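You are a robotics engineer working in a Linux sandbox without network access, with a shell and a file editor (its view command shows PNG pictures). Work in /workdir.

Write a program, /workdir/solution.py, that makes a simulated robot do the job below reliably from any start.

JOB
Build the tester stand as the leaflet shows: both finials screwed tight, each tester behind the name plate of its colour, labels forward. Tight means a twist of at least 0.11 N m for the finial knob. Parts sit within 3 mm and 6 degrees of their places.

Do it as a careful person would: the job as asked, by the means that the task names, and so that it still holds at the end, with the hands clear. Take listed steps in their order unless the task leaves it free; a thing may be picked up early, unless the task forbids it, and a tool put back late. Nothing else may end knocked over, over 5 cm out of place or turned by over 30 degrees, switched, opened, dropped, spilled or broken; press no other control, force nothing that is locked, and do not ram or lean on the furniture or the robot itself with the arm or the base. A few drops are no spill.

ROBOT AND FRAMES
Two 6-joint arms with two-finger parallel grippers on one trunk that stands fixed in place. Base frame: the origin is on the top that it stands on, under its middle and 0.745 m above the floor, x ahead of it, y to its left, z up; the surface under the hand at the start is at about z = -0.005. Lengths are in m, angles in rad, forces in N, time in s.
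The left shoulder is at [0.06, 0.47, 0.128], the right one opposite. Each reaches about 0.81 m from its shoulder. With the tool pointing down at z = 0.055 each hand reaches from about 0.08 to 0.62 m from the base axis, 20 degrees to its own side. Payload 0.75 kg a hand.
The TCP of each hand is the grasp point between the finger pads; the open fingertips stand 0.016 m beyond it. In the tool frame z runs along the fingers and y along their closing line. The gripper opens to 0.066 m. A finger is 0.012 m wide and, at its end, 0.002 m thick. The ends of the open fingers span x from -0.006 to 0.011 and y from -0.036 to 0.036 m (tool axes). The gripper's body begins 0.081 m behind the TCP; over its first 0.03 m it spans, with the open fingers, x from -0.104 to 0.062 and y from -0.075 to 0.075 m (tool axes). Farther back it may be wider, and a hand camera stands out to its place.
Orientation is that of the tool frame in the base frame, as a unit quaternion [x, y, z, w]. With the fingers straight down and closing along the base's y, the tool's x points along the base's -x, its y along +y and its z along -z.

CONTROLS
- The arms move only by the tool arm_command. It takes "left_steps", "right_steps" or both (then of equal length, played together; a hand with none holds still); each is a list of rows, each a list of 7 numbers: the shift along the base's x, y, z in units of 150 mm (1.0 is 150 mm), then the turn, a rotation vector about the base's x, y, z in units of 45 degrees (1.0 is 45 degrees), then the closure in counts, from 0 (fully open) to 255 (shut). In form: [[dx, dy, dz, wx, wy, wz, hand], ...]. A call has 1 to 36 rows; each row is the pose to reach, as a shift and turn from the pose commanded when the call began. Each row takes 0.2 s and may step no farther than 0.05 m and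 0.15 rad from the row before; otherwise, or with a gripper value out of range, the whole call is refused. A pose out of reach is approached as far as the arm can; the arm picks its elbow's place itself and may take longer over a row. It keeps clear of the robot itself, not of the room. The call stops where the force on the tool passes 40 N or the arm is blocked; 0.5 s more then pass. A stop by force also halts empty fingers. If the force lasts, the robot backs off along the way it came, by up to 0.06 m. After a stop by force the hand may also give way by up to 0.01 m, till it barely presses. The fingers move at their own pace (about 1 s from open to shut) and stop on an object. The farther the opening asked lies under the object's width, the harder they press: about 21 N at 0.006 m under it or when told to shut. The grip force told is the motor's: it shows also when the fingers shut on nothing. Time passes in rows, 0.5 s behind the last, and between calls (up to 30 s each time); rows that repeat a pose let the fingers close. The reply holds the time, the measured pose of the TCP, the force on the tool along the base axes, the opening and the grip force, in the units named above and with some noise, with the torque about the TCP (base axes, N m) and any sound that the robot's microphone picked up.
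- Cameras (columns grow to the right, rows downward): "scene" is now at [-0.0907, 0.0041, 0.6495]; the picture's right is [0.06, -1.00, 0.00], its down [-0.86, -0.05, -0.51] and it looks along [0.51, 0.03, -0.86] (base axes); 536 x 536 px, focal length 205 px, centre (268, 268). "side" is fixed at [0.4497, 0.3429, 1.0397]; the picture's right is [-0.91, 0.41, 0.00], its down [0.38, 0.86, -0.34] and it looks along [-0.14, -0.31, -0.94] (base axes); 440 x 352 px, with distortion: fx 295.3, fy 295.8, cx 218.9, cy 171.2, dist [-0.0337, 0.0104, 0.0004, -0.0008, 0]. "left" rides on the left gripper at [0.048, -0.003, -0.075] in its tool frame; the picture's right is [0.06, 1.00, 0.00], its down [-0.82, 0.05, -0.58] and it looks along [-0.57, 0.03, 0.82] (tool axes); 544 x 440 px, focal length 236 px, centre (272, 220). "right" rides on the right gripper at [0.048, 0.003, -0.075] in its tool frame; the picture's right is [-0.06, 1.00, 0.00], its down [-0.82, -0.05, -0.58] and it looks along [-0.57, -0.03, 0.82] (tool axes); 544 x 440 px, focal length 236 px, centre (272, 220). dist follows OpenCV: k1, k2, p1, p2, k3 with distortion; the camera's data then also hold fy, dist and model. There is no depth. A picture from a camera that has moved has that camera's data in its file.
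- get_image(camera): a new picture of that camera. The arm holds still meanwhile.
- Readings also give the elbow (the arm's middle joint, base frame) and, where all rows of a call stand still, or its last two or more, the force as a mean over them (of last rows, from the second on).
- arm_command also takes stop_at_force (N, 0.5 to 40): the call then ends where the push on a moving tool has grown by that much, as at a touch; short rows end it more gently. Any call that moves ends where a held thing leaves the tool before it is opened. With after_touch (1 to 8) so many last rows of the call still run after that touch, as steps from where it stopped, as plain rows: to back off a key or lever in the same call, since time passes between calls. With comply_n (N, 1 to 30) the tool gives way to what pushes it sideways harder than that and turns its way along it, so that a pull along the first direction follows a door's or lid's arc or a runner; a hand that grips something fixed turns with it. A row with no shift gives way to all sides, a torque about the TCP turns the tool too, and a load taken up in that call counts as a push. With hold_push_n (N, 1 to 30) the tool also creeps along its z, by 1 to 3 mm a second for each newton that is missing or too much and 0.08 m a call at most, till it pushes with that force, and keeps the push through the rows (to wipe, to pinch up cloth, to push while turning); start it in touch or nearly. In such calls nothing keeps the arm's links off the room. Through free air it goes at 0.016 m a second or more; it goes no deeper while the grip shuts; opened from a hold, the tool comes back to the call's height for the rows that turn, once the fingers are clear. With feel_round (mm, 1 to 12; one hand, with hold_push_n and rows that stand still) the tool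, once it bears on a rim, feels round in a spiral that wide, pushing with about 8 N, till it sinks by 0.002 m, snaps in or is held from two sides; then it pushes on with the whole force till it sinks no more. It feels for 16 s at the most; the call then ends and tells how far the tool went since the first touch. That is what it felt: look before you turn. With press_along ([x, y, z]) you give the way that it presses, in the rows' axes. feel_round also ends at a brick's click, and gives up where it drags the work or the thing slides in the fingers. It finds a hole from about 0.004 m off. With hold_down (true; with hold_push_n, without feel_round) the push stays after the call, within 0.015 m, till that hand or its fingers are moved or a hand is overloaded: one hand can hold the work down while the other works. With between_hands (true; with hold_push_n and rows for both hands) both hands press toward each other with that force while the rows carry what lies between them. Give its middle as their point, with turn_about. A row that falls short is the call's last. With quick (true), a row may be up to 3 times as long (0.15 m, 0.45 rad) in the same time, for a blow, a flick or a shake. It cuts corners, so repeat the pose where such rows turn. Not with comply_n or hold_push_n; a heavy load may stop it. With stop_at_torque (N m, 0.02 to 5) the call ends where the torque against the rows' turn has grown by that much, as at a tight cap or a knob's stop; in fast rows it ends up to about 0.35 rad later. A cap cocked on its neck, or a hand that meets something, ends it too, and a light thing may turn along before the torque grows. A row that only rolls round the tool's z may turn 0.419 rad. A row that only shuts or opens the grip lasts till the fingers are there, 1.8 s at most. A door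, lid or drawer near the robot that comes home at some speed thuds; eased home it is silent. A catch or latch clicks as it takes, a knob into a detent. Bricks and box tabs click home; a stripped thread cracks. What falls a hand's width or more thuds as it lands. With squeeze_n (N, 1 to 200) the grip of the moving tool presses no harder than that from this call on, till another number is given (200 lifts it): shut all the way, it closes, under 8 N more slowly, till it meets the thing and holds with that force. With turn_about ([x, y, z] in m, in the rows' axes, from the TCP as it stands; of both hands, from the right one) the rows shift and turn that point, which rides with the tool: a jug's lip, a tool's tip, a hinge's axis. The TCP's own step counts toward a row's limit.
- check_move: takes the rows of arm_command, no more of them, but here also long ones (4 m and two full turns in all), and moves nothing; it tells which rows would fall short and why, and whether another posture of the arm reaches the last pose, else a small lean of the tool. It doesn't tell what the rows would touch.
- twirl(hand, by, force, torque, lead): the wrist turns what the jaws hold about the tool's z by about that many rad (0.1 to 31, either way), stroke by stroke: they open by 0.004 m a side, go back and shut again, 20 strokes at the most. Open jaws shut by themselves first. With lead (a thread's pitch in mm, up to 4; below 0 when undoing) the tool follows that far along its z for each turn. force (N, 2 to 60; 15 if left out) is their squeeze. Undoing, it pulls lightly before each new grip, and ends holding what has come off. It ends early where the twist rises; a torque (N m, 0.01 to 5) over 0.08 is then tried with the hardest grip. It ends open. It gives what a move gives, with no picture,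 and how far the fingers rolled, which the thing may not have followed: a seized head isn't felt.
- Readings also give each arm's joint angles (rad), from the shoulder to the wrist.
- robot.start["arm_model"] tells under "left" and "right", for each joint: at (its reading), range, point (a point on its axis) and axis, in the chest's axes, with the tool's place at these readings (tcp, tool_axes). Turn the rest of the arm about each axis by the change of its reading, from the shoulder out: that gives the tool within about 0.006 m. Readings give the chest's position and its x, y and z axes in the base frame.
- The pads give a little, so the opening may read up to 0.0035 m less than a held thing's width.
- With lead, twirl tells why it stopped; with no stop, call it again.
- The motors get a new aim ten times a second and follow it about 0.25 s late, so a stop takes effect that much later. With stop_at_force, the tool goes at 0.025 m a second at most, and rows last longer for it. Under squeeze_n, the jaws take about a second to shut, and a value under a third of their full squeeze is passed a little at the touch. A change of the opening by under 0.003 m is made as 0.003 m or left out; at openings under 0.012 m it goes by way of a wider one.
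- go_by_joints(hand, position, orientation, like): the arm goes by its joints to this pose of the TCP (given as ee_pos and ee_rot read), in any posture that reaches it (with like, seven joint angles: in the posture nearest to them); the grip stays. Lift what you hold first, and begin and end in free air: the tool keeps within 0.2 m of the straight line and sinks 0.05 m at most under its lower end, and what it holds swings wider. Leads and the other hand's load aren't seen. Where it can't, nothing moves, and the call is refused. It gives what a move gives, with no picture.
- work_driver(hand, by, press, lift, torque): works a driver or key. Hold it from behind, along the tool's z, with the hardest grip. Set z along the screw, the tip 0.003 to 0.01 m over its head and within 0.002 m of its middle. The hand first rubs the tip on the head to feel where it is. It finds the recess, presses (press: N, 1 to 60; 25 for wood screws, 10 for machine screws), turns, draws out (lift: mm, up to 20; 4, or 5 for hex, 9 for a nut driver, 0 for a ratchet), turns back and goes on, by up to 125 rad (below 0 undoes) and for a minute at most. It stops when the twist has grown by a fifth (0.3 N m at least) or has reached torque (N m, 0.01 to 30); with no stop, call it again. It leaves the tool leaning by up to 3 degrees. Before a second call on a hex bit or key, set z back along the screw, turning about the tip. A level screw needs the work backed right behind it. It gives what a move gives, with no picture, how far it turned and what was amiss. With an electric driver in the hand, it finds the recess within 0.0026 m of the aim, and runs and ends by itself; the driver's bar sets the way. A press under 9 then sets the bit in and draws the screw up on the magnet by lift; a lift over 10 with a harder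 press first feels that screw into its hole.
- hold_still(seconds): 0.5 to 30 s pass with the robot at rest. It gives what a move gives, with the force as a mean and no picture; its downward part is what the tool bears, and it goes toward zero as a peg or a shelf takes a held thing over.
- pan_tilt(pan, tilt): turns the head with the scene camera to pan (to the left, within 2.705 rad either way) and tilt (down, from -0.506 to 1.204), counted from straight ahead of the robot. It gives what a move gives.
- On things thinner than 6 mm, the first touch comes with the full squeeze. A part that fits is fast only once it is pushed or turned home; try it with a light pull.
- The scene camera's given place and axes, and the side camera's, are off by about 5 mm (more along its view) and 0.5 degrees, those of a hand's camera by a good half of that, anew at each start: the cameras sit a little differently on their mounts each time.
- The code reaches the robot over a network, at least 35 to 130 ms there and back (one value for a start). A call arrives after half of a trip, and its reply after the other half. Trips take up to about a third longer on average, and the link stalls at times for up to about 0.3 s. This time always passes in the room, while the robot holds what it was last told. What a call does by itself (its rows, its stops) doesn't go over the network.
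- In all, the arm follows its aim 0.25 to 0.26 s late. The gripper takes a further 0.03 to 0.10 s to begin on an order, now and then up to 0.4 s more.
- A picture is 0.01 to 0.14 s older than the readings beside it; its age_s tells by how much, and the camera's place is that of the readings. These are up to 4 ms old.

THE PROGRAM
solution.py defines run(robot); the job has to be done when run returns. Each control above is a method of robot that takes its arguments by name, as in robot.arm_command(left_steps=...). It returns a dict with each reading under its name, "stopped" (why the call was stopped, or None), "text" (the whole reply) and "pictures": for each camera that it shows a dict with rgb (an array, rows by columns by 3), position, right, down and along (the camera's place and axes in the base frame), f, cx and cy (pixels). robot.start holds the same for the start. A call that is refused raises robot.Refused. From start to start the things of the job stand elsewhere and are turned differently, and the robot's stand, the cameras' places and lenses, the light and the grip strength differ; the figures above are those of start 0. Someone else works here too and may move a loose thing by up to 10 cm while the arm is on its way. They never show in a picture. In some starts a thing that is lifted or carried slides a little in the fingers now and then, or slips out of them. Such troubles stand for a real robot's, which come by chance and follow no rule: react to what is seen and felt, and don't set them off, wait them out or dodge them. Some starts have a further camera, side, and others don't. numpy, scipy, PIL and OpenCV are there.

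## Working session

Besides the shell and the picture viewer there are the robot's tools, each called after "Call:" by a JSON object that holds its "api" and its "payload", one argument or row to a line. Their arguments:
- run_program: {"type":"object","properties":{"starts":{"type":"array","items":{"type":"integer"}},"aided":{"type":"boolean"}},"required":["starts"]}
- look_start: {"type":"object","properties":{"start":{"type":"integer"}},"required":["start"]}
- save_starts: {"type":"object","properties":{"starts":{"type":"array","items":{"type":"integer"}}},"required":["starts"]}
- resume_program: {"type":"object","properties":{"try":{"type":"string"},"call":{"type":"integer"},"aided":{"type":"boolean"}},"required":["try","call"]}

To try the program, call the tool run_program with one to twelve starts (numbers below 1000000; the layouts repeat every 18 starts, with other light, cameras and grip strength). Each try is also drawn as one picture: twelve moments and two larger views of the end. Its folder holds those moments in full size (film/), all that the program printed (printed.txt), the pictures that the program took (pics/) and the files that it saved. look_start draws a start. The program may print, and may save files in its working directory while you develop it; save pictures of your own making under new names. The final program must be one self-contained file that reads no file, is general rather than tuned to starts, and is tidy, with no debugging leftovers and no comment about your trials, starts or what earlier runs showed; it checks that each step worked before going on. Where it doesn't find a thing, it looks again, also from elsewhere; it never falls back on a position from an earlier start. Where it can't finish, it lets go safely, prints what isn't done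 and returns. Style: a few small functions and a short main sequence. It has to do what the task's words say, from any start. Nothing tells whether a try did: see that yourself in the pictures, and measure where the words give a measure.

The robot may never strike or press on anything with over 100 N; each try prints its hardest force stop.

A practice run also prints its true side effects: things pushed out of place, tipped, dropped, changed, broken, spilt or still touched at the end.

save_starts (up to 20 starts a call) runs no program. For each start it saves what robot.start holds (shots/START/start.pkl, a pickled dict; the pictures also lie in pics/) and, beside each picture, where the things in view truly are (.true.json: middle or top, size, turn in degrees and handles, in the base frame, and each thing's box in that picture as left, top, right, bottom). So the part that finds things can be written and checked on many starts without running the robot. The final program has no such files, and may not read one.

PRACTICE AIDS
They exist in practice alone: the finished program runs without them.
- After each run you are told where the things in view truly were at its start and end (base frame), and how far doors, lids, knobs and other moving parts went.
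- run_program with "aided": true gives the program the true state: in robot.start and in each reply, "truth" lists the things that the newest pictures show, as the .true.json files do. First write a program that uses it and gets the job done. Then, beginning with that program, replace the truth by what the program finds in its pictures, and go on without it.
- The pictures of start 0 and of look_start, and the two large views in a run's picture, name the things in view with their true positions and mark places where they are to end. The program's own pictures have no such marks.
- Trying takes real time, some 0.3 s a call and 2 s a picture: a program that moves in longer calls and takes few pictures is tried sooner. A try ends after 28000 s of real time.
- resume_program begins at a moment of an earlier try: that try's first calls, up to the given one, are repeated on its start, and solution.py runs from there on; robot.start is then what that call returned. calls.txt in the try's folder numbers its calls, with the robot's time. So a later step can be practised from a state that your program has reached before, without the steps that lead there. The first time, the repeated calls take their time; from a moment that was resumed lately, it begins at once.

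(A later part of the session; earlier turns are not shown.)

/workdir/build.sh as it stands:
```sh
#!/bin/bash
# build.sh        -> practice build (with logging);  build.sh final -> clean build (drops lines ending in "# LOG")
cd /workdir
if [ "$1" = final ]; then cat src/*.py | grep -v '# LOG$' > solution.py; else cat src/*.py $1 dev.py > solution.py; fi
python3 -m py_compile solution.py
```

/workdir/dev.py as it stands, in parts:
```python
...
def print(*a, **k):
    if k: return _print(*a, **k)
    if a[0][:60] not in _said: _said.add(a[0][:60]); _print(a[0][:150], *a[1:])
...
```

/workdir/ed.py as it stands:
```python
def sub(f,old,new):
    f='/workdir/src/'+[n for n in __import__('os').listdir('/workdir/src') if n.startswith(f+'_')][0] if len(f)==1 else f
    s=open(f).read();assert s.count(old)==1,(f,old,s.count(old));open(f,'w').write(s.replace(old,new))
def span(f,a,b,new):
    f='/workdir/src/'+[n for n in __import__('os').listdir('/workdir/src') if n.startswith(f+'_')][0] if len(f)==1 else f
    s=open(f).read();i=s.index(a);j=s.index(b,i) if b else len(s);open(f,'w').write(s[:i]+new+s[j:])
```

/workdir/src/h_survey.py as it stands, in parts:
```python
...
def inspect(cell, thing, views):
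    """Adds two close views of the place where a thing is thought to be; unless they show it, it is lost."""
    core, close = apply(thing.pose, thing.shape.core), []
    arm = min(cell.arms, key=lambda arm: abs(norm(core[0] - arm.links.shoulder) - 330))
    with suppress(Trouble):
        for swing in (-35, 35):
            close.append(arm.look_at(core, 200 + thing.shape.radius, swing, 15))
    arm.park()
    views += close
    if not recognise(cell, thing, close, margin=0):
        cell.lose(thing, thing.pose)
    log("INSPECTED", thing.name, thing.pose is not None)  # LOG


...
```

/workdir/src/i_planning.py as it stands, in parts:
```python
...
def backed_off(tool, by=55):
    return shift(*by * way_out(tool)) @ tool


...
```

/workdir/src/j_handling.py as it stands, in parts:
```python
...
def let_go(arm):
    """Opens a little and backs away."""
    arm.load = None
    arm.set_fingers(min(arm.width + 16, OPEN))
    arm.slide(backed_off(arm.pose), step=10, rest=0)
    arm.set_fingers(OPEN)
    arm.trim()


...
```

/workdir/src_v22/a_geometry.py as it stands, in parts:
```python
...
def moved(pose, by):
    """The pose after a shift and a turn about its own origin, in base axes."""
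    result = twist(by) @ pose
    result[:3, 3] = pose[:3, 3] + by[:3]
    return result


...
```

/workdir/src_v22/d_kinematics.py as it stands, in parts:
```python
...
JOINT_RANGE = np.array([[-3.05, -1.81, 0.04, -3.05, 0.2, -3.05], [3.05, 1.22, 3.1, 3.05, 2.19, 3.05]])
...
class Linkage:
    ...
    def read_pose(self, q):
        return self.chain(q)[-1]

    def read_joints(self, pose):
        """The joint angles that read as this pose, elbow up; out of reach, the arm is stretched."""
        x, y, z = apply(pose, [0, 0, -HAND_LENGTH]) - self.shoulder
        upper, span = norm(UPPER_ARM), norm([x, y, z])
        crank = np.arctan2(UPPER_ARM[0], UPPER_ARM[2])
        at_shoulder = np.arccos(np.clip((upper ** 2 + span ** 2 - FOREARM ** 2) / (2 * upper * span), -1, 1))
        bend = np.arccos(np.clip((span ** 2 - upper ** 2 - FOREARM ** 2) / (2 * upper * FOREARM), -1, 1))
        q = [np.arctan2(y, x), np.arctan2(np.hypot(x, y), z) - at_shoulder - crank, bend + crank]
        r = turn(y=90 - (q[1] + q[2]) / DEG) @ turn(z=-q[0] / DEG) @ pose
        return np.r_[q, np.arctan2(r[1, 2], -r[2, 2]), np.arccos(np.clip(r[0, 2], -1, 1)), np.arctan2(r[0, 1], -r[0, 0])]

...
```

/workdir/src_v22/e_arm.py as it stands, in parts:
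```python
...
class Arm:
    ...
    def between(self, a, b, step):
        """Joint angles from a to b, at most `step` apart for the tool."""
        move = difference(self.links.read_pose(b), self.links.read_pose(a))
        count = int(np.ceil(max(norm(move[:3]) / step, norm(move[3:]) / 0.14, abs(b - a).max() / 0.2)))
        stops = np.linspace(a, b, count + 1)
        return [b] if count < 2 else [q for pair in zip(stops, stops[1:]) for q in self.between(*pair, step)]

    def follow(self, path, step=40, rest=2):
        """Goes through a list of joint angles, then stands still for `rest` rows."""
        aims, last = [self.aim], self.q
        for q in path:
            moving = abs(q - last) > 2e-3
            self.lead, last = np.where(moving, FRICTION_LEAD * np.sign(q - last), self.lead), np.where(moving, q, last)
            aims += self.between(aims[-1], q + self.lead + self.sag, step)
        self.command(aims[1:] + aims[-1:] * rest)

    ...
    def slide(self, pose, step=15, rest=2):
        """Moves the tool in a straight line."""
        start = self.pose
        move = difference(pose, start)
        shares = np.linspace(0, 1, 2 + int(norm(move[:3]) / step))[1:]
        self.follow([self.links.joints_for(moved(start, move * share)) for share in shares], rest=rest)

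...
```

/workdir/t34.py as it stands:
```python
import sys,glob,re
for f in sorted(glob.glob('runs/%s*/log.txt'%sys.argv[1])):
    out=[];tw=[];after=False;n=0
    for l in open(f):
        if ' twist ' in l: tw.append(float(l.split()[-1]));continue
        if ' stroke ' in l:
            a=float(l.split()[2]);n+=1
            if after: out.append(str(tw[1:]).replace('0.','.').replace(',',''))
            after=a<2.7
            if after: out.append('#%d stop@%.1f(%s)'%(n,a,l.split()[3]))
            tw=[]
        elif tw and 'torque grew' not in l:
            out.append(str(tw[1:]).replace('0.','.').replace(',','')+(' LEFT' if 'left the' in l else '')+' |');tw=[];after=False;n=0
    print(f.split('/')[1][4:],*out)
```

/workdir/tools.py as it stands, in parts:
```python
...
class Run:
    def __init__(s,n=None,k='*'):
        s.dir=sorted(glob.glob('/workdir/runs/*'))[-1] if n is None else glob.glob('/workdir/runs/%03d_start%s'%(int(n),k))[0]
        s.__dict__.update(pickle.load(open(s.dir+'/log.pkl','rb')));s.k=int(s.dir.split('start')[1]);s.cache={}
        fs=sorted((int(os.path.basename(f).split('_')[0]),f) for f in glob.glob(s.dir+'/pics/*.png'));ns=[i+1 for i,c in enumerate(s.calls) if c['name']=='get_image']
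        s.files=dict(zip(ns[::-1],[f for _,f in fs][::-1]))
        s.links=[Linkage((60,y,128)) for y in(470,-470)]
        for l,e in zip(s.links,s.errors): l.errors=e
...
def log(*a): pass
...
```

View /workdir/v/a.png

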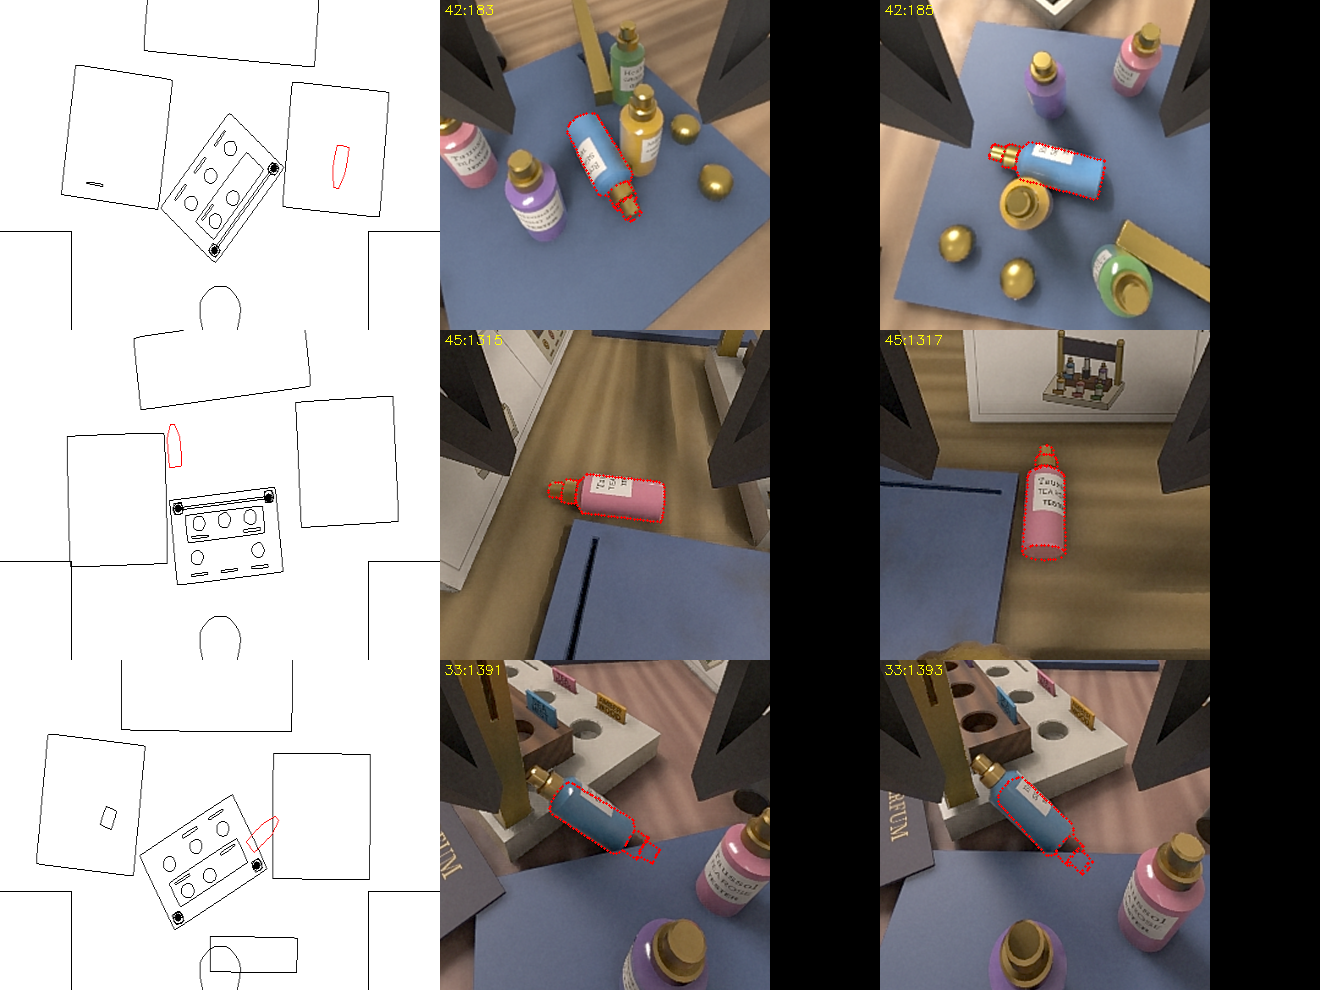

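```bash
cd /workdir && cat > t48.py <<'EOF'
from tools import *
for d in sorted(glob.glob('runs/%s*'%sys.argv[1])):
    if not os.path.exists(d+'/log.pkl'): continue
    r=Run(int(d[5:8]),d.split('start')[1])
    for i,c in enumerate(r.calls):
        t=c['r']['text']
        if 'out of reach' in t or c['r'].get('stopped'):
            s='right_steps' in c['args'];K=r.links[s];rows=c['args'].get(('left','right')[s]+'_steps')
            if not rows: continue
            st=K.read_pose(c['aims'][s][0]);Q=np.array([K.read_joints(moved(st,np.array(w[:6])*np.repeat([150,np.pi/4],3))) for w in rows])
            print(r.k,i+1,c['who'][:3],len(rows),(c['r']['stopped'] or [l for l in t.split('\n') if 'out of reach' in l][0])[:150]);print('   ',Q.min(0),Q.max(0))
EOF
python3 t48.py '02[34]' | sed 's/  */ /g'
```

```text
18 385 ['carry_out', 'transfer', 'screw_tight'] 19 stopped in row 10 (right hand): the torque grew by the amount asked; the commanded pose is now the measured one
 [ 1.36 0.08 1.54 -0.05 1.55 0.34] [ 1.36 0.08 1.54 -0.05 1.55 2.8 ]
18 457 ['carry_out', 'transfer', 'screw_tight'] 20 stopped in row 10 (left hand): the held thing left the tool; the commanded pose is now the measured one
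 [-1.22 0.01 1.63 -0.05 1.53 -2.4 ] [-1.22 0.01 1.63 -0.05 1.53 0.2 ]
18 592 ['carry_out', 'transfer', 'screw_tight'] 19 stopped in row 8 (left hand): the torque grew by the amount asked; the commanded pose is now the measured one
 [-1.2 -0.01 1.63 -0.06 1.55 0.34] [-1.2 -0.01 1.63 -0.06 1.55 2.8 ]
18 603 ['carry_out', 'transfer', 'screw_tight'] 20 stopped in row 7 (left hand): the held thing left the tool; the commanded pose is now the measured one
 [-1.21 0.01 1.61 -0.04 1.57 -2.4 ] [-1.21 0.01 1.61 -0.04 1.57 0.2 ]
21 374 ['carry_out', 'transfer', 'screw_tight'] 19 stopped in row 11 (left hand): the torque grew by the amount asked; the commanded pose is now the measured one
 [-0.91 0.22 1.29 -0.06 1.58 0.34] [-0.91 0.22 1.29 -0.06 1.58 2.8 ]
21 499 ['carry_out', 'transfer', 'screw_tight'] 19 stopped in row 10 (right hand): the torque grew by the amount asked; the commanded pose is now the measured one
 [ 1.26 0.23 1.32 -0.08 1.56 0.34] [ 1.26 0.23 1.32 -0.08 1.56 2.8 ]
25 374 ['carry_out', 'transfer', 'screw_tight'] 19 stopped in row 12 (left hand): the torque grew by the amount asked; the commanded pose is now the measured one
 [-1.04 0.24 1.31 -0.03 1.54 0.34] [-1.04 0.24 1.31 -0.03 1.54 2.8 ]
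25 387 ['carry_out', 'transfer', 'screw_tight'] 20 stopped in row 6 (left hand): the held thing left the tool; the commanded pose is now the measured one
 [-1.05 0.24 1.3 -0.03 1.54 -2.4 ] [-1.05 0.24 1.3 -0.03 1.54 0.2 ]
25 649 ['carry_out', 'transfer', 'screw_tight'] 20 stopped in row 11 (right hand): the torque grew by the amount asked; the commanded pose is now the measured one
 [ 0.91 0.25 1.29 0.02 1.62 -2.4 ] [0.91 0.25 1.29 0.02 1.62 0.2 ]
27 388 ['carry_out', 'transfer', 'screw_tight'] 19 stopped in row 10 (left hand): the torque grew by the amount asked; the commanded pose is now the measured one
 [-1.03 0.24 1.31 -0. 1.6 0.34] [-1.03 0.24 1.31 -0. 1.6 2.8 ]
27 511 ['carry_out', 'transfer', 'screw_tight'] 19 stopped in row 10 (right hand): the torque grew by the amount asked; the commanded pose is now the measured one
 [0.93 0.21 1.33 0.09 1.63 0.34] [0.93 0.21 1.33 0.09 1.63 2.8 ]
29 460 ['carry_out', 'transfer', 'screw_tight'] 19 stopped in row 11 (left hand): the torque grew by the amount asked; the commanded pose is now the measured one
 [-1.02 0.09 1.48 -0.05 1.53 0.34] [-1.02 0.09 1.48 -0.05 1.53 2.8 ]
29 588 ['carry_out', 'transfer', 'screw_tight'] 19 stopped in row 9 (right hand): the torque grew by the amount asked; the commanded pose is now the measured one
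 [ 1.07 0.22 1.33 -0.01 1.61 0.34] [ 1.07 0.22 1.33 -0.01 1.61 2.8 ]
31 368 ['carry_out', 'transfer', 'screw_tight'] 19 stopped in row 11 (left hand): the torque grew by the amount asked; the commanded pose is now the measured one
 [-1.04 0.22 1.33 0.04 1.59 0.34] [-1.04 0.22 1.33 0.04 1.59 2.8 ]
31 501 ['carry_out', 'transfer', 'screw_tight'] 19 stopped in row 10 (right hand): the torque grew by the amount asked; the commanded pose is now the measured one
 [ 1.02 0.2 1.35 -0.04 1.55 0.34] [ 1.02 0.2 1.35 -0.04 1.55 2.8 ]
31 791 ['carry_out', 'transfer', 'slide'] 10 stopped in row 8 (left hand): the held thing left the tool; the commanded pose is now the measured one
 [-1.35 0.44 1.17 0.48 1.61 -2.05] [-1.35 0.46 1.27 0.49 1.72 -1.99]
32 458 ['carry_out', 'transfer', 'screw_tight'] 19 stopped in row 10 (left hand): the torque grew by the amount asked; the commanded pose is now the measured one
 [-1.44 0.06 1.55 -0.04 1.57 0.34] [-1.44 0.06 1.55 -0.04 1.57 2.8 ]
32 583 ['carry_out', 'transfer', 'screw_tight'] 19 stopped in row 10 (left hand): the torque grew by the amount asked; the commanded pose is now the measured one
 [-0.91 0.27 1.25 -0.04 1.64 0.34] [-0.91 0.27 1.25 -0.04 1.64 2.8 ]
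34 459 ['carry_out', 'transfer', 'screw_tight'] 19 stopped in row 10 (left hand): the torque grew by the amount asked; the commanded pose is now the measured one
 [-0.93 0.19 1.38 0. 1.53 0.34] [-0.93 0.19 1.38 0. 1.53 2.8 ]
34 589 ['carry_out', 'transfer', 'screw_tight'] 19 stopped in row 12 (right hand): the torque grew by the amount asked; the commanded pose is now the measured one
 [ 1.13 0.25 1.31 -0.01 1.61 0.34] [ 1.13 0.25 1.31 -0.01 1.61 2.8 ]
34 600 ['carry_out', 'transfer', 'screw_tight'] 20 stopped in row 3 (right hand): the torque grew by the amount asked; the commanded pose is now the measured one
 [ 1.11 0.23 1.31 0.01 1.61 -2.4 ] [1.11 0.23 1.31 0.01 1.61 0.2 ]
34 612 ['carry_out', 'transfer', 'screw_tight'] 20 stopped in row 3 (right hand): the torque grew by the amount asked; the commanded pose is now the measured one
 [ 1.12 0.24 1.32 0.01 1.6 -2.4 ] [1.12 0.24 1.32 0.01 1.6 0.2 ]
35 87 ['transfer', 'insert', 'travel'] 23 stopped in row 6 (right hand): the held thing left the tool; the commanded pose is now the measured one
 [ 0.94 0.41 1.07 -0.19 1.35 -0.55] [1.27 0.65 1.44 0.07 1.62 1.17]
35 440 ['carry_out', 'transfer', 'screw_tight'] 19 stopped in row 10 (left hand): the torque grew by the amount asked; the commanded pose is now the measured one
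 [-1.03 0.17 1.39 0.01 1.53 0.34] [-1.03 0.17 1.39 0.01 1.53 2.8 ]
35 569 ['carry_out', 'transfer', 'screw_tight'] 19 stopped in row 10 (right hand): the torque grew by the amount asked; the commanded pose is now the measured one
 [0.98 0.2 1.35 0.02 1.56 0.34] [0.98 0.2 1.35 0.02 1.56 2.8 ]
33 487 ['transfer', 'screw_tight', 'roll'] 19 stopped in row 12 (right hand): the torque grew by the amount asked; the commanded pose is now the measured one
 [1.16 0.18 1.38 0.03 1.61 0.34] [1.16 0.18 1.38 0.03 1.61 2.8 ]
33 620 ['transfer', 'screw_tight', 'roll'] 19 stopped in row 10 (left hand): the torque grew by the amount asked; the commanded pose is now the measured one
 [-1.46 0.04 1.56 0.04 1.54 0.34] [-1.46 0.04 1.56 0.04 1.54 2.8 ]
36 426 ['transfer', 'screw_tight', 'roll'] 19 stopped in row 10 (right hand): the torque grew by the amount asked; the commanded pose is now the measured one
 [ 1.36 0.08 1.53 -0.07 1.56 0.34] [ 1.36 0.08 1.53 -0.07 1.56 2.8 ]
36 551 ['transfer', 'screw_tight', 'roll'] 19 stopped in row 9 (left hand): the torque grew by the amount asked; the commanded pose is now the measured one
 [-1.23 0.02 1.59 -0.04 1.58 0.34] [-1.23 0.02 1.59 -0.04 1.58 2.8 ]
36 1237 ['let_go', 'slide', 'follow'] 6 right hand out of reach, approached as far as the arm can: row 4 (row 4: joint 5 at its end (1 is at the shoulder); short by 0.008 m and 0.0 rad)
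 [ 0.89 0.93 0.59 0.5 2.13 -2.39] [ 0.91 1. 0.86 0.56 2.31 -2.28]
36 1239 ['let_go', 'slide', 'follow'] 7 right hand out of reach, approached as far as the arm can: row 1 (row 1: joint 5 at its end (1 is at the shoulder); short by 0.006 m and 0.0 rad)
 [ 0.87 0.97 0.21 0.52 2.22 -2.35] [ 0.89 1.16 0.73 0.69 2.49 -2.1 ]
36 1241 ['let_go', 'slide', 'follow'] 7 right hand out of reach, approached as far as the arm can: row 1 (row 1: joint 5 at its end (1 is at the shoulder); short by 0.006 m and 0.017 rad)
 [ 0.87 0.97 0.21 0.52 2.22 -2.34] [ 0.89 1.16 0.73 0.69 2.49 -2.08]
37 1304 ['transfer', 'screw_tight', 'roll'] 19 stopped in row 10 (right hand): the torque grew by the amount asked; the commanded pose is now the measured one
 [ 1.01 -0.11 1.74 0.05 1.53 0.34] [ 1.01 -0.11 1.74 0.05 1.53 2.8 ]
37 2010 ['approach', 'slide', 'follow'] 6 right hand out of reach, approached as far as the arm can: row 1 (row 1: the arm would meet the robot's body; short by 0.004 m and 0.0 rad)
 [ 1.8 -0.17 2.64 -0.71 0.98 -0.72] [ 1.82 -0.13 2.66 -0.67 1.03 -0.67]
37 2054 ['approach', 'slide', 'follow'] 5 right hand out of reach, approached as far as the arm can: row 2 (row 2: the arm would meet the robot's body; short by 0.006 m and 0.0 rad)
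 [ 1.77 -0.2 2.64 -0.67 0.97 -0.79] [ 1.78 -0.17 2.65 -0.65 1.01 -0.76]
38 114 ['transfer', 'slide', 'follow'] 8 stopped in row 8 (left hand): the held thing left the tool; the commanded pose is now the measured one
 [-0.48 0.16 1.84 -0.05 1.04 1.03] [-0.48 0.2 1.88 -0.05 1.12 1.03]
38 514 ['transfer', 'screw_tight', 'roll'] 19 stopped in row 10 (left hand): the torque grew by the amount asked; the commanded pose is now the measured one
 [-0.98 0.24 1.31 -0.04 1.6 0.34] [-0.98 0.24 1.31 -0.04 1.6 2.8 ]
38 697 ['transfer', 'screw_tight', 'roll'] 19 stopped in row 10 (right hand): the torque grew by the amount asked; the commanded pose is now the measured one
 [ 1.03 0.21 1.36 -0.05 1.59 0.34] [ 1.03 0.21 1.36 -0.05 1.59 2.8 ]
38 1246 ['let_go', 'slide', 'follow'] 6 right hand out of reach, approached as far as the arm can: row 6 (row 6: joint 5 at its end (1 is at the shoulder); short by 0.008 m and 0.0 rad)
 [ 0.87 -0.04 0.47 0.05 1.97 -0.36] [ 0.88 0.15 0.95 0.08 2.25 -0.33]
38 1248 ['let_go', 'slide', 'follow'] 7 right hand out of reach, approached as far as the arm can: row 1 (row 1: joint 5 at its end (1 is at the shoulder); short by 0.008 m and 0.017 rad)
 [ 0.86 0.18 0.21 0.09 2.27 -0.32] [ 0.87 0.27 0.41 0.11 2.42 -0.29]
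38 1250 ['let_go', 'slide', 'follow'] 7 right hand out of reach, approached as far as the arm can: row 1 (row 1: joint 5 at its end (1 is at the shoulder); short by 0.007 m and 0.017 rad)
 [ 0.86 0.17 0.21 0.09 2.27 -0.32] [ 0.87 0.27 0.42 0.12 2.42 -0.29]
38 1252 ['let_go', 'slide', 'follow'] 7 right hand out of reach, approached as far as the arm can: row 1 (row 1: joint 5 at its end (1 is at the shoulder); short by 0.006 m and 0.017 rad)
 [ 0.86 0.17 0.21 0.09 2.27 -0.31] [ 0.87 0.27 0.42 0.12 2.42 -0.28]
38 1254 ['let_go', 'slide', 'follow'] 7 right hand out of reach, approached as far as the arm can: row 1 (row 1: joint 5 at its end (1 is at the shoulder); short by 0.006 m and 0.017 rad)
 [ 0.86 0.19 0.21 0.09 2.28 -0.31] [ 0.87 0.27 0.39 0.12 2.42 -0.29]
40 467 ['transfer', 'screw_tight', 'roll'] 19 stopped in row 12 (left hand): the torque grew by the amount asked; the commanded pose is now the measured one
 [-1.11 0.04 1.58 -0.04 1.56 0.34] [-1.11 0.04 1.58 -0.04 1.56 2.8 ]
40 597 ['transfer', 'screw_tight', 'roll'] 19 stopped in row 13 (right hand): the torque grew by the amount asked; the commanded pose is now the measured one
 [ 1.17 0.2 1.37 -0.05 1.56 0.34] [ 1.17 0.2 1.37 -0.05 1.56 2.8 ]
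40 1010 ['let_go', 'slide', 'follow'] 6 right hand out of reach, approached as far as the arm can: row 6 (row 6: joint 5 at its end (1 is at the shoulder); short by 0.011 m and 0.0 rad)
 [ 0.74 0.66 0.32 -0.23 2.01 2.62] [ 0.75 0.83 0.8 -0.2 2.31 2.68]
40 1012 ['let_go', 'slide', 'follow'] 7 right hand out of reach, approached as far as the arm can: row 1 (row 1: joint 5 at its end (1 is at the shoulder); short by 0.005 m and 0.0 rad)
 [ 0.74 0.8 0.2 -0.26 2.26 2.6 ] [ 0.75 0.89 0.41 -0.23 2.42 2.63]
40 1014 ['let_go', 'slide', 'follow'] 7 right hand out of reach, approached as far as the arm can: row 1 (row 1: joint 5 at its end (1 is at the shoulder); short by 0.005 m and 0.0 rad)
 [ 0.74 0.8 0.2 -0.25 2.26 2.6 ] [ 0.75 0.89 0.4 -0.23 2.42 2.63]
40 1016 ['let_go', 'slide', 'follow'] 7 right hand out of reach, approached as far as the arm can: row 1 (row 1: joint 5 at its end (1 is at the shoulder); short by 0.005 m and 0.0 rad)
 [ 0.74 0.8 0.2 -0.25 2.26 2.6 ] [ 0.75 0.89 0.4 -0.23 2.41 2.63]
40 1018 ['let_go', 'slide', 'follow'] 7 right hand out of reach, approached as far as the arm can: row 1 (row 1: joint 5 at its end (1 is at the shoulder); short by 0.006 m and 0.0 rad)
 [ 0.74 0.8 0.2 -0.25 2.26 2.6 ] [ 0.76 0.89 0.4 -0.23 2.41 2.63]
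42 444 ['transfer', 'screw_tight', 'roll'] 19 stopped in row 9 (right hand): the torque grew by the amount asked; the commanded pose is now the measured one
 [ 0.98 0.18 1.4 -0.04 1.55 0.34] [ 0.98 0.18 1.4 -0.04 1.55 2.8 ]
42 568 ['transfer', 'screw_tight', 'roll'] 19 stopped in row 9 (right hand): the torque grew by the amount asked; the commanded pose is now the measured one
 [ 1.45 0.45 0.96 -0.02 1.69 0.34] [ 1.45 0.45 0.96 -0.02 1.69 2.8 ]
45 466 ['transfer', 'screw_tight', 'roll'] 19 stopped in row 10 (left hand): the torque grew by the amount asked; the commanded pose is now the measured one
 [-1.04 0.21 1.34 0. 1.6 0.34] [-1.04 0.21 1.34 0. 1.6 2.8 ]
45 591 ['transfer', 'screw_tight', 'roll'] 19 stopped in row 12 (right hand): the torque grew by the amount asked; the commanded pose is now the measured one
 [0.94 0.2 1.34 0.09 1.63 0.34] [0.94 0.2 1.34 0.09 1.63 2.8 ]
48 431 ['transfer', 'screw_tight', 'roll'] 19 stopped in row 11 (right hand): the torque grew by the amount asked; the commanded pose is now the measured one
 [1.44 0.06 1.54 0.03 1.5 0.34] [1.44 0.06 1.54 0.03 1.5 2.8 ]
48 561 ['transfer', 'screw_tight', 'roll'] 19 stopped in row 10 (left hand): the torque grew by the amount asked; the commanded pose is now the measured one
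 [-1.21 0.1 1.5 0.08 1.53 0.34] [-1.21 0.1 1.5 0.08 1.53 2.8 ]
48 840 ['approach', 'slide', 'follow'] 5 stopped in row 4 (left hand): the force on the tool passed its limit at 43 N (the readings are from after the stop); the commanded pose is now the mea
 [-1.25 0.57 1.47 -0.41 0.83 -1.97] [-1.25 0.58 1.47 -0.4 0.84 -1.97]
```

```bash
cd /workdir && cat > /tmp/e5.py <<'EOF'
from ed import *
sub('e','aims += self.between(aims[-1], q + self.lead + self.sag, step)','aims += self.between(aims[-1], np.clip(q + self.lead + self.sag, *JOINT_RANGE), step)')
sub('j','''    arm.slide(backed_off(arm.pose), step=10, rest=0)
''','''    with suppress(Trouble):
        arm.slide(backed_off(arm.pose), step=10, rest=0)
''')
EOF
PYTHONPATH=/workdir python3 /tmp/e5.py; sed -i "s/if 'out of reach' in t or c\['r'\].get('stopped'):/if 'out of reach' in t or 'torque' not in (c['r'].get('stopped') or 'torque'):/" t48.py; ./build.sh && OMP_NUM_THREADS=1 python3 smoke.py 18 1 | uniq -c | tail -5
```

```text
      1 Trouble: the header card does not go in.
      1 DEV SKIPS header card
      1 The stand is built.
      1 [1465] END cpu 183 wall 194 sim 2245 pics 392
      1 
```

```bash
cd /workdir && grep -n "sink" -B1 -A6 smoke.py | cut -c1-220
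```

```text
53-G['grasp']=pick
54:sk=G['sink'];G['sink']=lambda a,most,step=5:sk(a,most-12.5-1e-6,(most-12.5)/2)
55-np.seterr(all='ignore');G['run'](Mock());print(os.popen('grep -A30 Traceback log.txt;tail -1 log.txt').read())
```

```bash
cd /workdir && sed -i "54s/.*/sk=G['sink'];G['sink']=lambda a,most,step=5:(lambda m:sk(a,m-1e-6,m\/2))({20:20,89:56.5}.get(most,most-12.5))/" smoke.py && OMP_NUM_THREADS=1 python3 smoke.py 18 1 | uniq -c | tail -3
```

```text
      1 The stand is built.
      1 [881] END cpu 149 wall 153 sim 1538 pics 200
      1 
```

Call:
{"api": "run_program", "payload": {
  "starts": [54,55,56,57,58,59,60,61]
}}

```text
start 54: the program ran to its end; ended at 2089 s after 1027 calls; force stops 0; side effects: none; picture: runs/027_start54/film.png
truly, at the start (base frame, m): display plinth middle [0.223, 0.002, 0.015], turned 82.0 degrees; riser middle [0.312, 0.385, 0.031], turned -102.0 degrees; display post middle [0.394, -0.207, 0.102], turned -93.0 degrees; display post middle [0.387, -0.357, 0.102], turned -93.0 degrees; header card middle [0.397, 0.286, 0.039], turned -90.0 degrees; name plate middle [0.25, 0.214, 0.017], turned -90.0 degrees; tester middle [0.249, -0.316, 0.057], turned -58.0 degrees; name plate middle [0.185, 0.246, 0.017], turned -90.0 degrees; tester middle [0.319, -0.204, 0.057], turned -68.0 degrees; name plate middle [0.25, 0.358, 0.017], turned -90.0 degrees; tester middle [0.313, -0.354, 0.057], turned -83.0 degrees; name plate middle [0.185, 0.326, 0.017], turned -90.0 degrees; tester middle [0.326, -0.262, 0.057], turned -8.0 degrees; name plate middle [0.25, 0.286, 0.017], turned -90.0 degrees; tester middle [0.253, -0.236, 0.057], turned -108.0 degrees; blotter cup middle [0.477, -0.317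, 0.014], turned 87.0 degrees
truly, at the end (base frame, m): display plinth middle [0.223, 0.002, 0.015], turned 82.0 degrees; riser middle [0.198, 0.005, 0.042], turned 82.0 degrees; display post middle [0.139, -0.099, 0.104], turned 82.0 degrees; display post middle [0.169, 0.123, 0.104], turned 81.0 degrees; header card middle [0.154, 0.012, 0.156], turned 83.0 degrees; name plate middle [0.285, -0.082, 0.035], turned 82.0 degrees; tester middle [0.251, -0.077, 0.059], turned 83.0 degrees; name plate middle [0.295, -0.008, 0.035], turned 82.0 degrees; tester middle [0.26, -0.003, 0.059], turned 81.0 degrees; name plate middle [0.305, 0.066, 0.035], turned 82.0 degrees; tester middle [0.269, 0.072, 0.059], turned 81.0 degrees; name plate middle [0.209, -0.06, 0.064], turned 82.0 degrees; tester middle [0.181, -0.057, 0.088], turned 82.0 degrees; name plate middle [0.226, 0.066, 0.064], turned 82.0 degrees; tester middle [0.198, 0.07, 0.088], turned 81.0 degrees; blotter cup middle [0.191, 0.007, 0.091], turned -33.0 degrees
The stand is built.

start 55: the program ran to its end; ended at 2924 s after 1484 calls; force stops 0; side effects: none; picture: runs/027_start55/film.png
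truly, at the start (base frame, m): display plinth middle [0.344, -0.106, 0.015], turned -88.0 degrees; riser middle [0.372, 0.178, 0.031], turned -92.0 degrees; display post middle [0.427, -0.319, 0.102], turned -95.0 degrees; display post middle [0.414, -0.468, 0.102], turned -95.0 degrees; header card middle [0.444, 0.175, 0.039], turned -92.0 degrees; name plate middle [0.295, 0.108, 0.017], turned -92.0 degrees; tester middle [0.294, -0.414, 0.057], turned 174.0 degrees; name plate middle [0.231, 0.143, 0.017], turned -92.0 degrees; tester middle [0.34, -0.297, 0.057], turned 92.0 degrees; name plate middle [0.3, 0.252, 0.017], turned -92.0 degrees; tester middle [0.339, -0.461, 0.057], turned -85.0 degrees; name plate middle [0.234, 0.223, 0.017], turned -92.0 degrees; tester middle [0.346, -0.386, 0.057], turned -125.0 degrees; name plate middle [0.297, 0.18, 0.017], turned -92.0 degrees; tester middle [0.283, -0.323, 0.057], turned -38.0 degrees; blotter cup middle [0.416, -0.414, 0.06], turned 144.0 degrees
truly, at the end (base frame, m): display plinth middle [0.14, -0.079, 0.015], turned -89.0 degrees; riser middle [0.164, -0.078, 0.042], turned -89.0 degrees; display post middle [0.207, 0.035, 0.104], turned 90.0 degrees; display post middle [0.212, -0.189, 0.104], turned -90.0 degrees; header card middle [0.209, -0.077, 0.156], turned -89.0 degrees; name plate middle [0.066, -0.006, 0.035], turned -88.0 degrees; tester middle [0.101, -0.004, 0.059], turned -89.0 degrees; name plate middle [0.068, -0.08, 0.035], turned -89.0 degrees; tester middle [0.102, -0.079, 0.059], turned -89.0 degrees; name plate middle [0.069, -0.155, 0.035], turned -88.0 degrees; tester middle [0.105, -0.154, 0.059], turned -88.0 degrees; name plate middle [0.233, 0.223, 0.017],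 turned -92.0 degrees; tester middle [0.171, -0.013, 0.088], turned -86.0 degrees; name plate middle [0.146, -0.141, 0.064], turned -89.0 degrees; tester middle [0.173, -0.141, 0.088], turned -89.0 degrees; blotter cup middle [0.173, -0.078, 0.091], turned 146.0 degrees
Trouble: the plinth is not where it was.
Trouble: no hand can bring the blue plate to its place.
DEV SKIPS blue plate
Trouble: the amber plate does not go in.
The stand is built.

start 56: the program ran to its end; ended at 2413 s after 1172 calls; force stops 0; side effects: none; picture: runs/027_start56/film.png
truly, at the start (base frame, m): display plinth middle [0.342, -0.011, 0.011], turned -99.0 degrees; riser middle [0.391, 0.286, 0.027], turned -89.0 degrees; display post middle [0.413, -0.22, 0.098], turned -96.0 degrees; display post middle [0.397, -0.369, 0.098], turned -96.0 degrees; header card middle [0.463, 0.287, 0.035], turned -89.0 degrees; name plate middle [0.318, 0.212, 0.013], turned -89.0 degrees; tester middle [0.272, -0.332, 0.053], turned -80.0 degrees; name plate middle [0.252, 0.243, 0.013], turned -89.0 degrees; tester middle [0.338, -0.212, 0.053], turned -71.0 degrees; name plate middle [0.315, 0.356, 0.013], turned -89.0 degrees; tester middle [0.323, -0.361, 0.053], turned -86.0 degrees; name plate middle [0.251, 0.323, 0.013], turned -89.0 degrees; tester middle [0.331, -0.286, 0.053], turned -126.0 degrees; name plate middle [0.316, 0.284, 0.013], turned -89.0 degrees; tester middle [0.27, -0.24, 0.053], turned -111.0 degrees; blotter cup middle [0.15, -0.335, 0.042], turned 163.0 degrees
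truly, at the end (base frame, m): display plinth middle [0.22, 0.006, 0.011], turned -92.0 degrees; riser middle [0.245, 0.005, 0.038], turned -92.0 degrees; display post middle [0.294, 0.115, 0.1], turned -93.0 degrees; display post middle [0.285, -0.109, 0.1], turned -93.0 degrees; header card middle [0.29, 0.004, 0.152], turned -92.0 degrees; name plate middle [0.151, 0.083, 0.031], turned -92.0 degrees; tester middle [0.186, 0.083, 0.055], turned -91.0 degrees; name plate middle [0.148, 0.009, 0.031], turned -93.0 degrees; tester middle [0.183, 0.008, 0.055], turned -92.0 degrees; name plate middle [0.145, -0.066, 0.031], turned -93.0 degrees; tester middle [0.181, -0.068, 0.055], turned -91.0 degrees; name plate middle [0.229, 0.069, 0.06], turned -92.0 degrees; tester middle [0.256, 0.069, 0.084], turned -90.0 degrees; name plate middle [0.223, -0.058, 0.06], turned -92.0 degrees; tester middle [0.251, -0.058, 0.084], turned -93.0 degrees; blotter cup middle [0.253, 0.005, 0.087], turned -109.0 degrees
Trouble: the finial of the left post is not where it should be.
Trouble: the right arm did not get there (stopped in row 8 (right hand): the held thing left the tool; the commanded pose is now the measured one).
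The stand is built.

start 57: the program ran to its end; ended at 2078 s after 1011 calls; force stops 0; side effects: none; picture: runs/027_start57/film.png
truly, at the start (base frame, m): display plinth middle [0.325, 0.065, 0.009], turned -151.0 degrees; riser middle [0.37, 0.366, 0.025], turned -84.0 degrees; display post middle [0.447, -0.135, 0.095], turned -84.0 degrees; display post middle [0.464, -0.284, 0.095], turned -84.0 degrees; header card middle [0.442, 0.374, 0.033], turned -84.0 degrees; name plate middle [0.303, 0.286, 0.011], turned -84.0 degrees; tester middle [0.325, -0.284, 0.051], turned -83.0 degrees; name plate middle [0.235, 0.311, 0.011], turned -84.0 degrees; tester middle [0.372, -0.143, 0.051], turned -59.0 degrees; name plate middle [0.288, 0.429, 0.011], turned -84.0 degrees; tester middle [0.408, -0.32, 0.051], turned 46.0 degrees; name plate middle [0.227, 0.391, 0.011], turned -84.0 degrees; tester middle [0.381, -0.218, 0.051], turned -114.0 degrees; name plate middle [0.296, 0.358, 0.011], turned -84.0 degrees; tester middle [0.312, -0.185, 0.051], turned -99.0 degrees; blotter cup middle [0.334, -0.361, 0.04], turned 88.0 degrees
truly, at the end (base frame, m): display plinth middle [0.197, 0.059, 0.009], turned -121.0 degrees; riser middle [0.219, 0.047, 0.036], turned -121.0 degrees; display post middle [0.315, 0.119, 0.097], turned -122.0 degrees; display post middle [0.199, -0.073, 0.097], turned 58.0 degrees; header card middle [0.257, 0.023, 0.15], turned -121.0 degrees; name plate middle [0.174, 0.16, 0.029], turned -122.0 degrees; tester middle [0.204, 0.143, 0.053], turned -121.0 degrees; name plate middle [0.135, 0.096, 0.029], turned -121.0 degrees; tester middle [0.166, 0.079, 0.053], turned -118.0 degrees;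 name plate middle [0.096, 0.032, 0.029], turned -121.0 degrees; tester middle [0.127, 0.014, 0.053], turned -118.0 degrees; name plate middle [0.235, 0.111, 0.058], turned -121.0 degrees; tester middle [0.259, 0.098, 0.082], turned -119.0 degrees; name plate middle [0.169, 0.003, 0.058], turned -121.0 degrees; tester middle [0.193, -0.012, 0.082], turned -118.0 degrees; blotter cup middle [0.226, 0.043, 0.085], turned 42.0 degrees
The stand is built.

start 58: the program ran to its end; ended at 2679 s after 1315 calls; force stops 0; side effects: none; picture: runs/027_start58/film.png
truly, at the start (base frame, m): display plinth middle [0.327, 0.064, 0.006], turned -84.0 degrees; riser middle [0.357, 0.353, 0.022], turned -86.0 degrees; display post middle [0.49, -0.121, 0.093], turned -80.0 degrees; display post middle [0.515, -0.269, 0.093], turned -80.0 degrees; header card middle [0.429, 0.359, 0.03], turned -86.0 degrees; name plate middle [0.288, 0.275, 0.008], turned -86.0 degrees; tester middle [0.371, -0.258, 0.048], turned -45.0 degrees; name plate middle [0.221, 0.302, 0.008], turned -86.0 degrees; tester middle [0.416, -0.134, 0.048], turned -55.0 degrees; name plate middle [0.277, 0.419, 0.008], turned -86.0 degrees; tester middle [0.441, -0.282, 0.048], turned -70.0 degrees; name plate middle [0.214, 0.382, 0.008], turned -86.0 degrees; tester middle [0.443, -0.215, 0.048], turned 110.0 degrees; name plate middle [0.282, 0.347, 0.008], turned -86.0 degrees; tester middle [0.358, -0.179, 0.048], turned -95.0 degrees; blotter cup middle [0.522, -0.385, 0.005], turned 11.0 degrees
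truly, at the end (base frame, m): display plinth middle [0.165, 0.013, 0.006], turned -83.0 degrees; riser middle [0.19, 0.017, 0.033], turned -83.0 degrees; display post middle [0.222, 0.133, 0.095], turned -84.0 degrees; display post middle [0.247, -0.09, 0.095], turned 96.0 degrees; header card middle [0.235, 0.021, 0.147], turned -83.0 degrees; name plate middle [0.085, 0.079, 0.026], turned -83.0 degrees; tester middle [0.12, 0.084, 0.05], turned -83.0 degrees; name plate middle [0.094, 0.005, 0.026], turned -84.0 degrees; tester middle [0.128, 0.01, 0.05], turned -81.0 degrees; name plate middle [0.102, -0.07, 0.026], turned -84.0 degrees; tester middle [0.138, -0.065, 0.05], turned -83.0 degrees; name plate middle [0.164, 0.078, 0.055], turned -83.0 degrees; tester middle [0.191, 0.082, 0.079], turned -84.0 degrees; name plate middle [0.179, -0.05, 0.055], turned -83.0 degrees; tester middle [0.206, -0.046, 0.079], turned -83.0 degrees; blotter cup middle [0.199, 0.018, 0.082], turned 116.0 degrees
Trouble: the left arm did not get there (stopped in row 8 (left hand): the held thing left the tool; the commanded pose is now the measured one).
Trouble: the blotter cup is not where it should be.
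The stand is built.

start 59: the program ran to its end; ended at 2222 s after 1064 calls; force stops 0; side effects: none; picture: runs/027_start59/film.png
truly, at the start (base frame, m): display plinth middle [0.289, -0.004, 0.016], turned -88.0 degrees; riser middle [0.341, 0.277, 0.032], turned -83.0 degrees; display post middle [0.451, -0.208, 0.102], turned -84.0 degrees; display post middle [0.467, -0.357, 0.102], turned -84.0 degrees; header card middle [0.412, 0.286, 0.04], turned -83.0 degrees; name plate middle [0.275, 0.196, 0.018], turned -83.0 degrees; tester middle [0.322, -0.356, 0.058], turned -139.0 degrees; name plate middle [0.207, 0.22, 0.018], turned -83.0 degrees; tester middle [0.377, -0.216, 0.058], turned -59.0 degrees; name plate middle [0.258, 0.339, 0.018], turned -83.0 degrees; tester middle [0.392, -0.365, 0.058], turned -74.0 degrees; name plate middle [0.197, 0.299, 0.018], turned -83.0 degrees; tester middle [0.403, -0.289, 0.058], turned -135.0 degrees; name plate middle [0.267, 0.268, 0.018], turned -83.0 degrees; tester middle [0.315, -0.257, 0.058], turned -99.0 degrees; blotter cup middle [0.538, -0.298, 0.014], turned -86.0 degrees
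truly, at the end (base frame, m): display plinth middle [0.159, -0.002, 0.016], turned -86.0 degrees; riser middle [0.184, 0.0, 0.043], turned -87.0 degrees; display post middle [0.222, 0.114, 0.104], turned -87.0 degrees; display post middle [0.236, -0.109, 0.104], turned -87.0 degrees; header card middle [0.229, 0.003, 0.157], turned -86.0 degrees; name plate middle [0.082, 0.068, 0.036], turned -86.0 degrees; tester middle [0.117, 0.07, 0.06], turned -85.0 degrees; name plate middle [0.087, -0.007, 0.036], turned -87.0 degrees; tester middle [0.122, -0.004, 0.06], turned -84.0 degrees; name plate middle [0.092, -0.081, 0.036], turned -86.0 degrees; tester middle [0.127, -0.078, 0.06], turned -84.0 degrees; name plate middle [0.161, 0.062, 0.065], turned -87.0 degrees; tester middle [0.189, 0.064, 0.089], turned -86.0 degrees; name plate middle [0.168, -0.066, 0.065], turned -87.0 degrees; tester middle [0.196, -0.063, 0.089], turned -85.0 degrees; blotter cup middle [0.193, 0.001, 0.092], turned -113.0 degrees
The stand is built.

start 60: the program ran to its end; ended at 2488 s after 1218 calls; force stops 0; side effects: none; picture: runs/027_start60/film.png
truly, at the start (base frame, m): display plinth middle [0.317, -0.023, 0.015], turned -168.0 degrees; riser middle [0.388, 0.251, 0.031], turned -97.0 degrees; display post middle [0.438, -0.219, 0.102], turned -95.0 degrees; display post middle [0.425, -0.368, 0.102], turned -95.0 degrees; header card middle [0.46, 0.242, 0.039], turned -97.0 degrees; name plate middle [0.305, 0.188, 0.017], turned -97.0 degrees; tester middle [0.289, -0.322, 0.057], turned -60.0 degrees; name plate middle [0.245, 0.228, 0.017], turned -97.0 degrees; tester middle [0.363, -0.213, 0.057], turned -70.0 degrees; name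 plate middle [0.323, 0.331, 0.017], turned -97.0 degrees; tester middle [0.351, -0.362, 0.057], turned -85.0 degrees; name plate middle [0.254, 0.308, 0.017], turned -97.0 degrees; tester middle [0.357, -0.287, 0.057], turned -125.0 degrees; name plate middle [0.314, 0.26, 0.017], turned -97.0 degrees; tester middle [0.295, -0.242, 0.057], turned -110.0 degrees; blotter cup middle [0.528, -0.281, 0.014], turned -97.0 degrees
truly, at the end (base frame, m): display plinth middle [0.252, 0.012, 0.015], turned 147.0 degrees; riser middle [0.238, -0.01, 0.042], turned 147.0 degrees; display post middle [0.309, -0.107, 0.104], turned 147.0 degrees; display post middle [0.12, 0.013, 0.104], turned 146.0 degrees; header card middle [0.214, -0.047, 0.156], turned 147.0 degrees; name plate middle [0.354, 0.032, 0.035], turned 147.0 degrees; tester middle [0.336, 0.003, 0.059], turned 144.0 degrees; name plate middle [0.291, 0.073, 0.035], turned 148.0 degrees; tester middle [0.272, 0.044, 0.059], turned 146.0 degrees; name plate middle [0.228, 0.112, 0.035], turned 147.0 degrees; tester middle [0.209, 0.084, 0.059], turned 145.0 degrees; name plate middle [0.303, -0.028, 0.064], turned 148.0 degrees; tester middle [0.288, -0.052, 0.088], turned 147.0 degrees; name plate middle [0.196, 0.041, 0.064], turned 148.0 degrees; tester middle [0.18, 0.018, 0.088], turned 148.0 degrees; blotter cup middle [0.235, -0.017, 0.091], turned -110.0 degrees
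Trouble: the left arm did not get there (out of reach).
The stand is built.

start 61: the program ran to its end; ended at 2196 s after 1128 calls; force stops 0; side effects: none; picture: runs/027_start61/film.png
truly, at the start (base frame, m): display plinth middle [0.373, -0.039, 0.012], turned -81.0 degrees; riser middle [0.369, 0.295, 0.028], turned -73.0 degrees; display post middle [0.49, -0.236, 0.099], turned -84.0 degrees; display post middle [0.505, -0.385, 0.099], turned -84.0 degrees; header card middle [0.44, 0.282, 0.036], turned -77.0 degrees; name plate middle [0.312, 0.18, 0.014], turned -77.0 degrees; tester middle [0.362, -0.364, 0.054], turned -49.0 degrees; name plate middle [0.242, 0.196, 0.014], turned -77.0 degrees; tester middle [0.415, -0.244, 0.054], turned -59.0 degrees; name plate middle [0.28, 0.32, 0.014], turned -77.0 degrees; tester middle [0.431, -0.406, 0.054], turned 155.0 degrees; name plate middle [0.224, 0.274, 0.014], turned -77.0 degrees; tester middle [0.411, -0.323, 0.054], turned -79.0 degrees; name plate middle [0.296, 0.25, 0.014], turned -77.0 degrees; tester middle [0.354, -0.285, 0.054], turned -99.0 degrees; blotter cup middle [0.345, -0.507, 0.011], turned 6.0 degrees
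truly, at the end (base frame, m): display plinth middle [0.202, -0.03, 0.012], turned -80.0 degrees; riser middle [0.227, -0.025, 0.039], turned -80.0 degrees; display post middle [0.291, -0.128, 0.101], turned 99.0 degrees; display post middle [0.251, 0.092, 0.101], turned 100.0 degrees; header card middle [0.271, -0.018, 0.153], turned -80.0 degrees; name plate middle [0.118, 0.03, 0.032], turned -80.0 degrees; tester middle [0.153, 0.037, 0.056], turned -81.0 degrees; name plate middle [0.132, -0.043, 0.032], turned -80.0 degrees; tester middle [0.166, -0.037, 0.056], turned -80.0 degrees; name plate middle [0.145, -0.117, 0.032], turned -80.0 degrees; tester middle [0.18, -0.11, 0.056], turned -79.0 degrees; name plate middle [0.197, 0.034, 0.061], turned -80.0 degrees; tester middle [0.223, 0.04, 0.085], turned -78.0 degrees; name plate middle [0.22, -0.092, 0.061], turned -80.0 degrees; tester middle [0.247, -0.086, 0.085], turned -78.0 degrees; blotter cup middle [0.235, -0.023, 0.088], turned 162.0 degrees
The stand is built.
```

```bash
cd /workdir && python3 t34.py 027 | cut -c1-150; python3 t48.py 027 | sed 's/  */ /g' | cut -c1-200; grep "TROUBLE\|plan \|move \|plinth slide" runs/027_start55/log.txt | grep -v "fit " | sed 's/  */ /g' | cut -c1-140 | sed -n '1,60p' | grep -B1 -A1 "TROUBLE\|slide\|plate" | uniq -f1 | head -40
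```

```text
start54 #6 stop@1.9(-0.18) [.3] | #6 stop@1.3(-0.02) [.28] |
start55 #6 stop@1.4(-0.09) [.44] | #6 stop@1.4(-0.26) [.21 .36] |
start56 #6 stop@1.8(-0.15) [.38] | #6 stop@1.4(-0.12) [.52] |
start57 #2 stop@-2.5(0.09) [.12 .08 .09 .13] #7 stop@1.3(-0.11) [.26] | #6 stop@1.5(-0.13) [.24] |
start58 #6 stop@1.6(-0.01) [.12 .12 .15 .27] | #7 stop@-2.6(0.14) [.18 .16 .12 .13] #8 stop@-2.6(0.13) [.26] |
start59 #6 stop@1.3(-0.07) [.43] | #6 stop@1.4(-0.15) [.22 .22 .19 .29] |
start60 #6 stop@1.4(-0.15) [.29] | #6 stop@1.5(-0.11) [.47] |
start61 #6 stop@1.6(-0.12) [.31] | #6 stop@1.4(-0.08) [.54] |
56 921 ['carry_out', 'transfer', 'slide'] 8 stopped in row 8 (right hand): the held thing left the tool; the commanded pose is now the measured one
 [ 0.45 -0.44 2.35 0.16 0.92 -0.92] [ 0.45 -0.39 2.41 0.18 1.02 -0.89]
58 79 ['assemble', 'draw_near', 'slide'] 11 stopped in row 8 (left hand): the held thing left the tool; the commanded pose is now the measured one
 [-1.32 0.6 1.29 -0.02 1.44 0.15] [-1.23 0.6 1.3 0. 1.44 0.21]
60 270 ['insert', 'approach', 'slide'] 5 left hand out of reach, approached as far as the arm can: row 1 (row 1: the arm is stretched; short by 0.006 m and 0.017 rad)
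 [-1.34 0.66 0.28 0.21 1.89 2.52] [-1.33 0.69 0.36 0.22 1.94 2.53]
[59] plinth slide [-192. 24. 0. 0. 0. 0.] 165 837
[59] plan plinth 2 2 0.05
[59] move right ((0, -12.5, 28), -10, 18, 180) 0.03 0.05 [155.54 -80.07 -2.47] 1.0
[61] TROUBLE the plinth is not where it was ['run', 'assemble', 'draw_near', 'grasp', 'check_resting']
[98] plinth slide [-104. 8. 0. 0. 0. 0.] 161 314
[98] plan plinth 3 2 0.05
--
[485] move right ((0, 0, 13), 0, 24, 0) 0.06 0.12 [ 216.41 -187.69 193.93] 1.0
[611] plan purple plate 18 6 inf
[611] move left ((0, 0, 22), 15, 40, 270) 0.07 0.84 [ 70.35 -81.18 20.58] 1.0
[661] plan purple plate 11 6 inf
[661] move right ((0, 0, 22), 15, 40, 270) 0.09 0.51 [ 71.58 -155.9 19.75] 1.0
[696] plan purple plate 13 6 0.18
[696] move right ((0, 0, 22), -15, 40, 270) 0.09 0.18 [ 149.45 -141.65 49.09] 1.0
[730] plan blue plate 18 0 inf
[730] TROUBLE no hand can bring the blue plate to its place ['<module>', 'run', 'run', 'assemble', 'bring']
[766] plan blue plate 17 0 inf
[766] TROUBLE no hand can bring the blue plate to its place ['<module>', 'run', 'run', 'assemble', 'bring']
[800] plan blue plate 17 0 inf
[800] TROUBLE no hand can bring the blue plate to its place ['<module>', 'run', 'run', 'assemble', 'bring']
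[835] plan blue plate 17 0 inf
[835] TROUBLE no hand can bring the blue plate to its place ['<module>', 'run', 'run', 'assemble', 'bring']
[835] TROUBLE skip blue plate
[869] plan green plate 20 16 1.14
[869] move left ((0, 0, 22), 15, 40, 270) 0.07 0.51 [ 70.19 -80.59 20.31] 1.0
[903] plan green plate 9 16 0.18
[903] move right ((0, 0, 22), 15, 40, 270) 0.09 0.18 [ 71.83 -155.89 19.94] 1.0
[940] plan pink plate 16 11 0.18
[940] move left ((0, 0, 22), 15, 40, 270) 0.07 0.18 [ 69.95 -79.96 20.36] 1.0
[992] plan amber plate 13 2 inf
[992] move left ((0, 0, 22), 15, 40, 270) 0.08 8.88 [299.11 253.31 1.53] 1.0
[1094] TROUBLE the amber plate does not go in ['assemble', 'bring', 'carry_out', 'transfer', 'insert']
[1186] plan amber plate 14 2 29.94
[1186] move left ((0, 0, 22), 30, 40, 270) 0.38 29.94 [68.14 -6.06 20.13] 1.0
```

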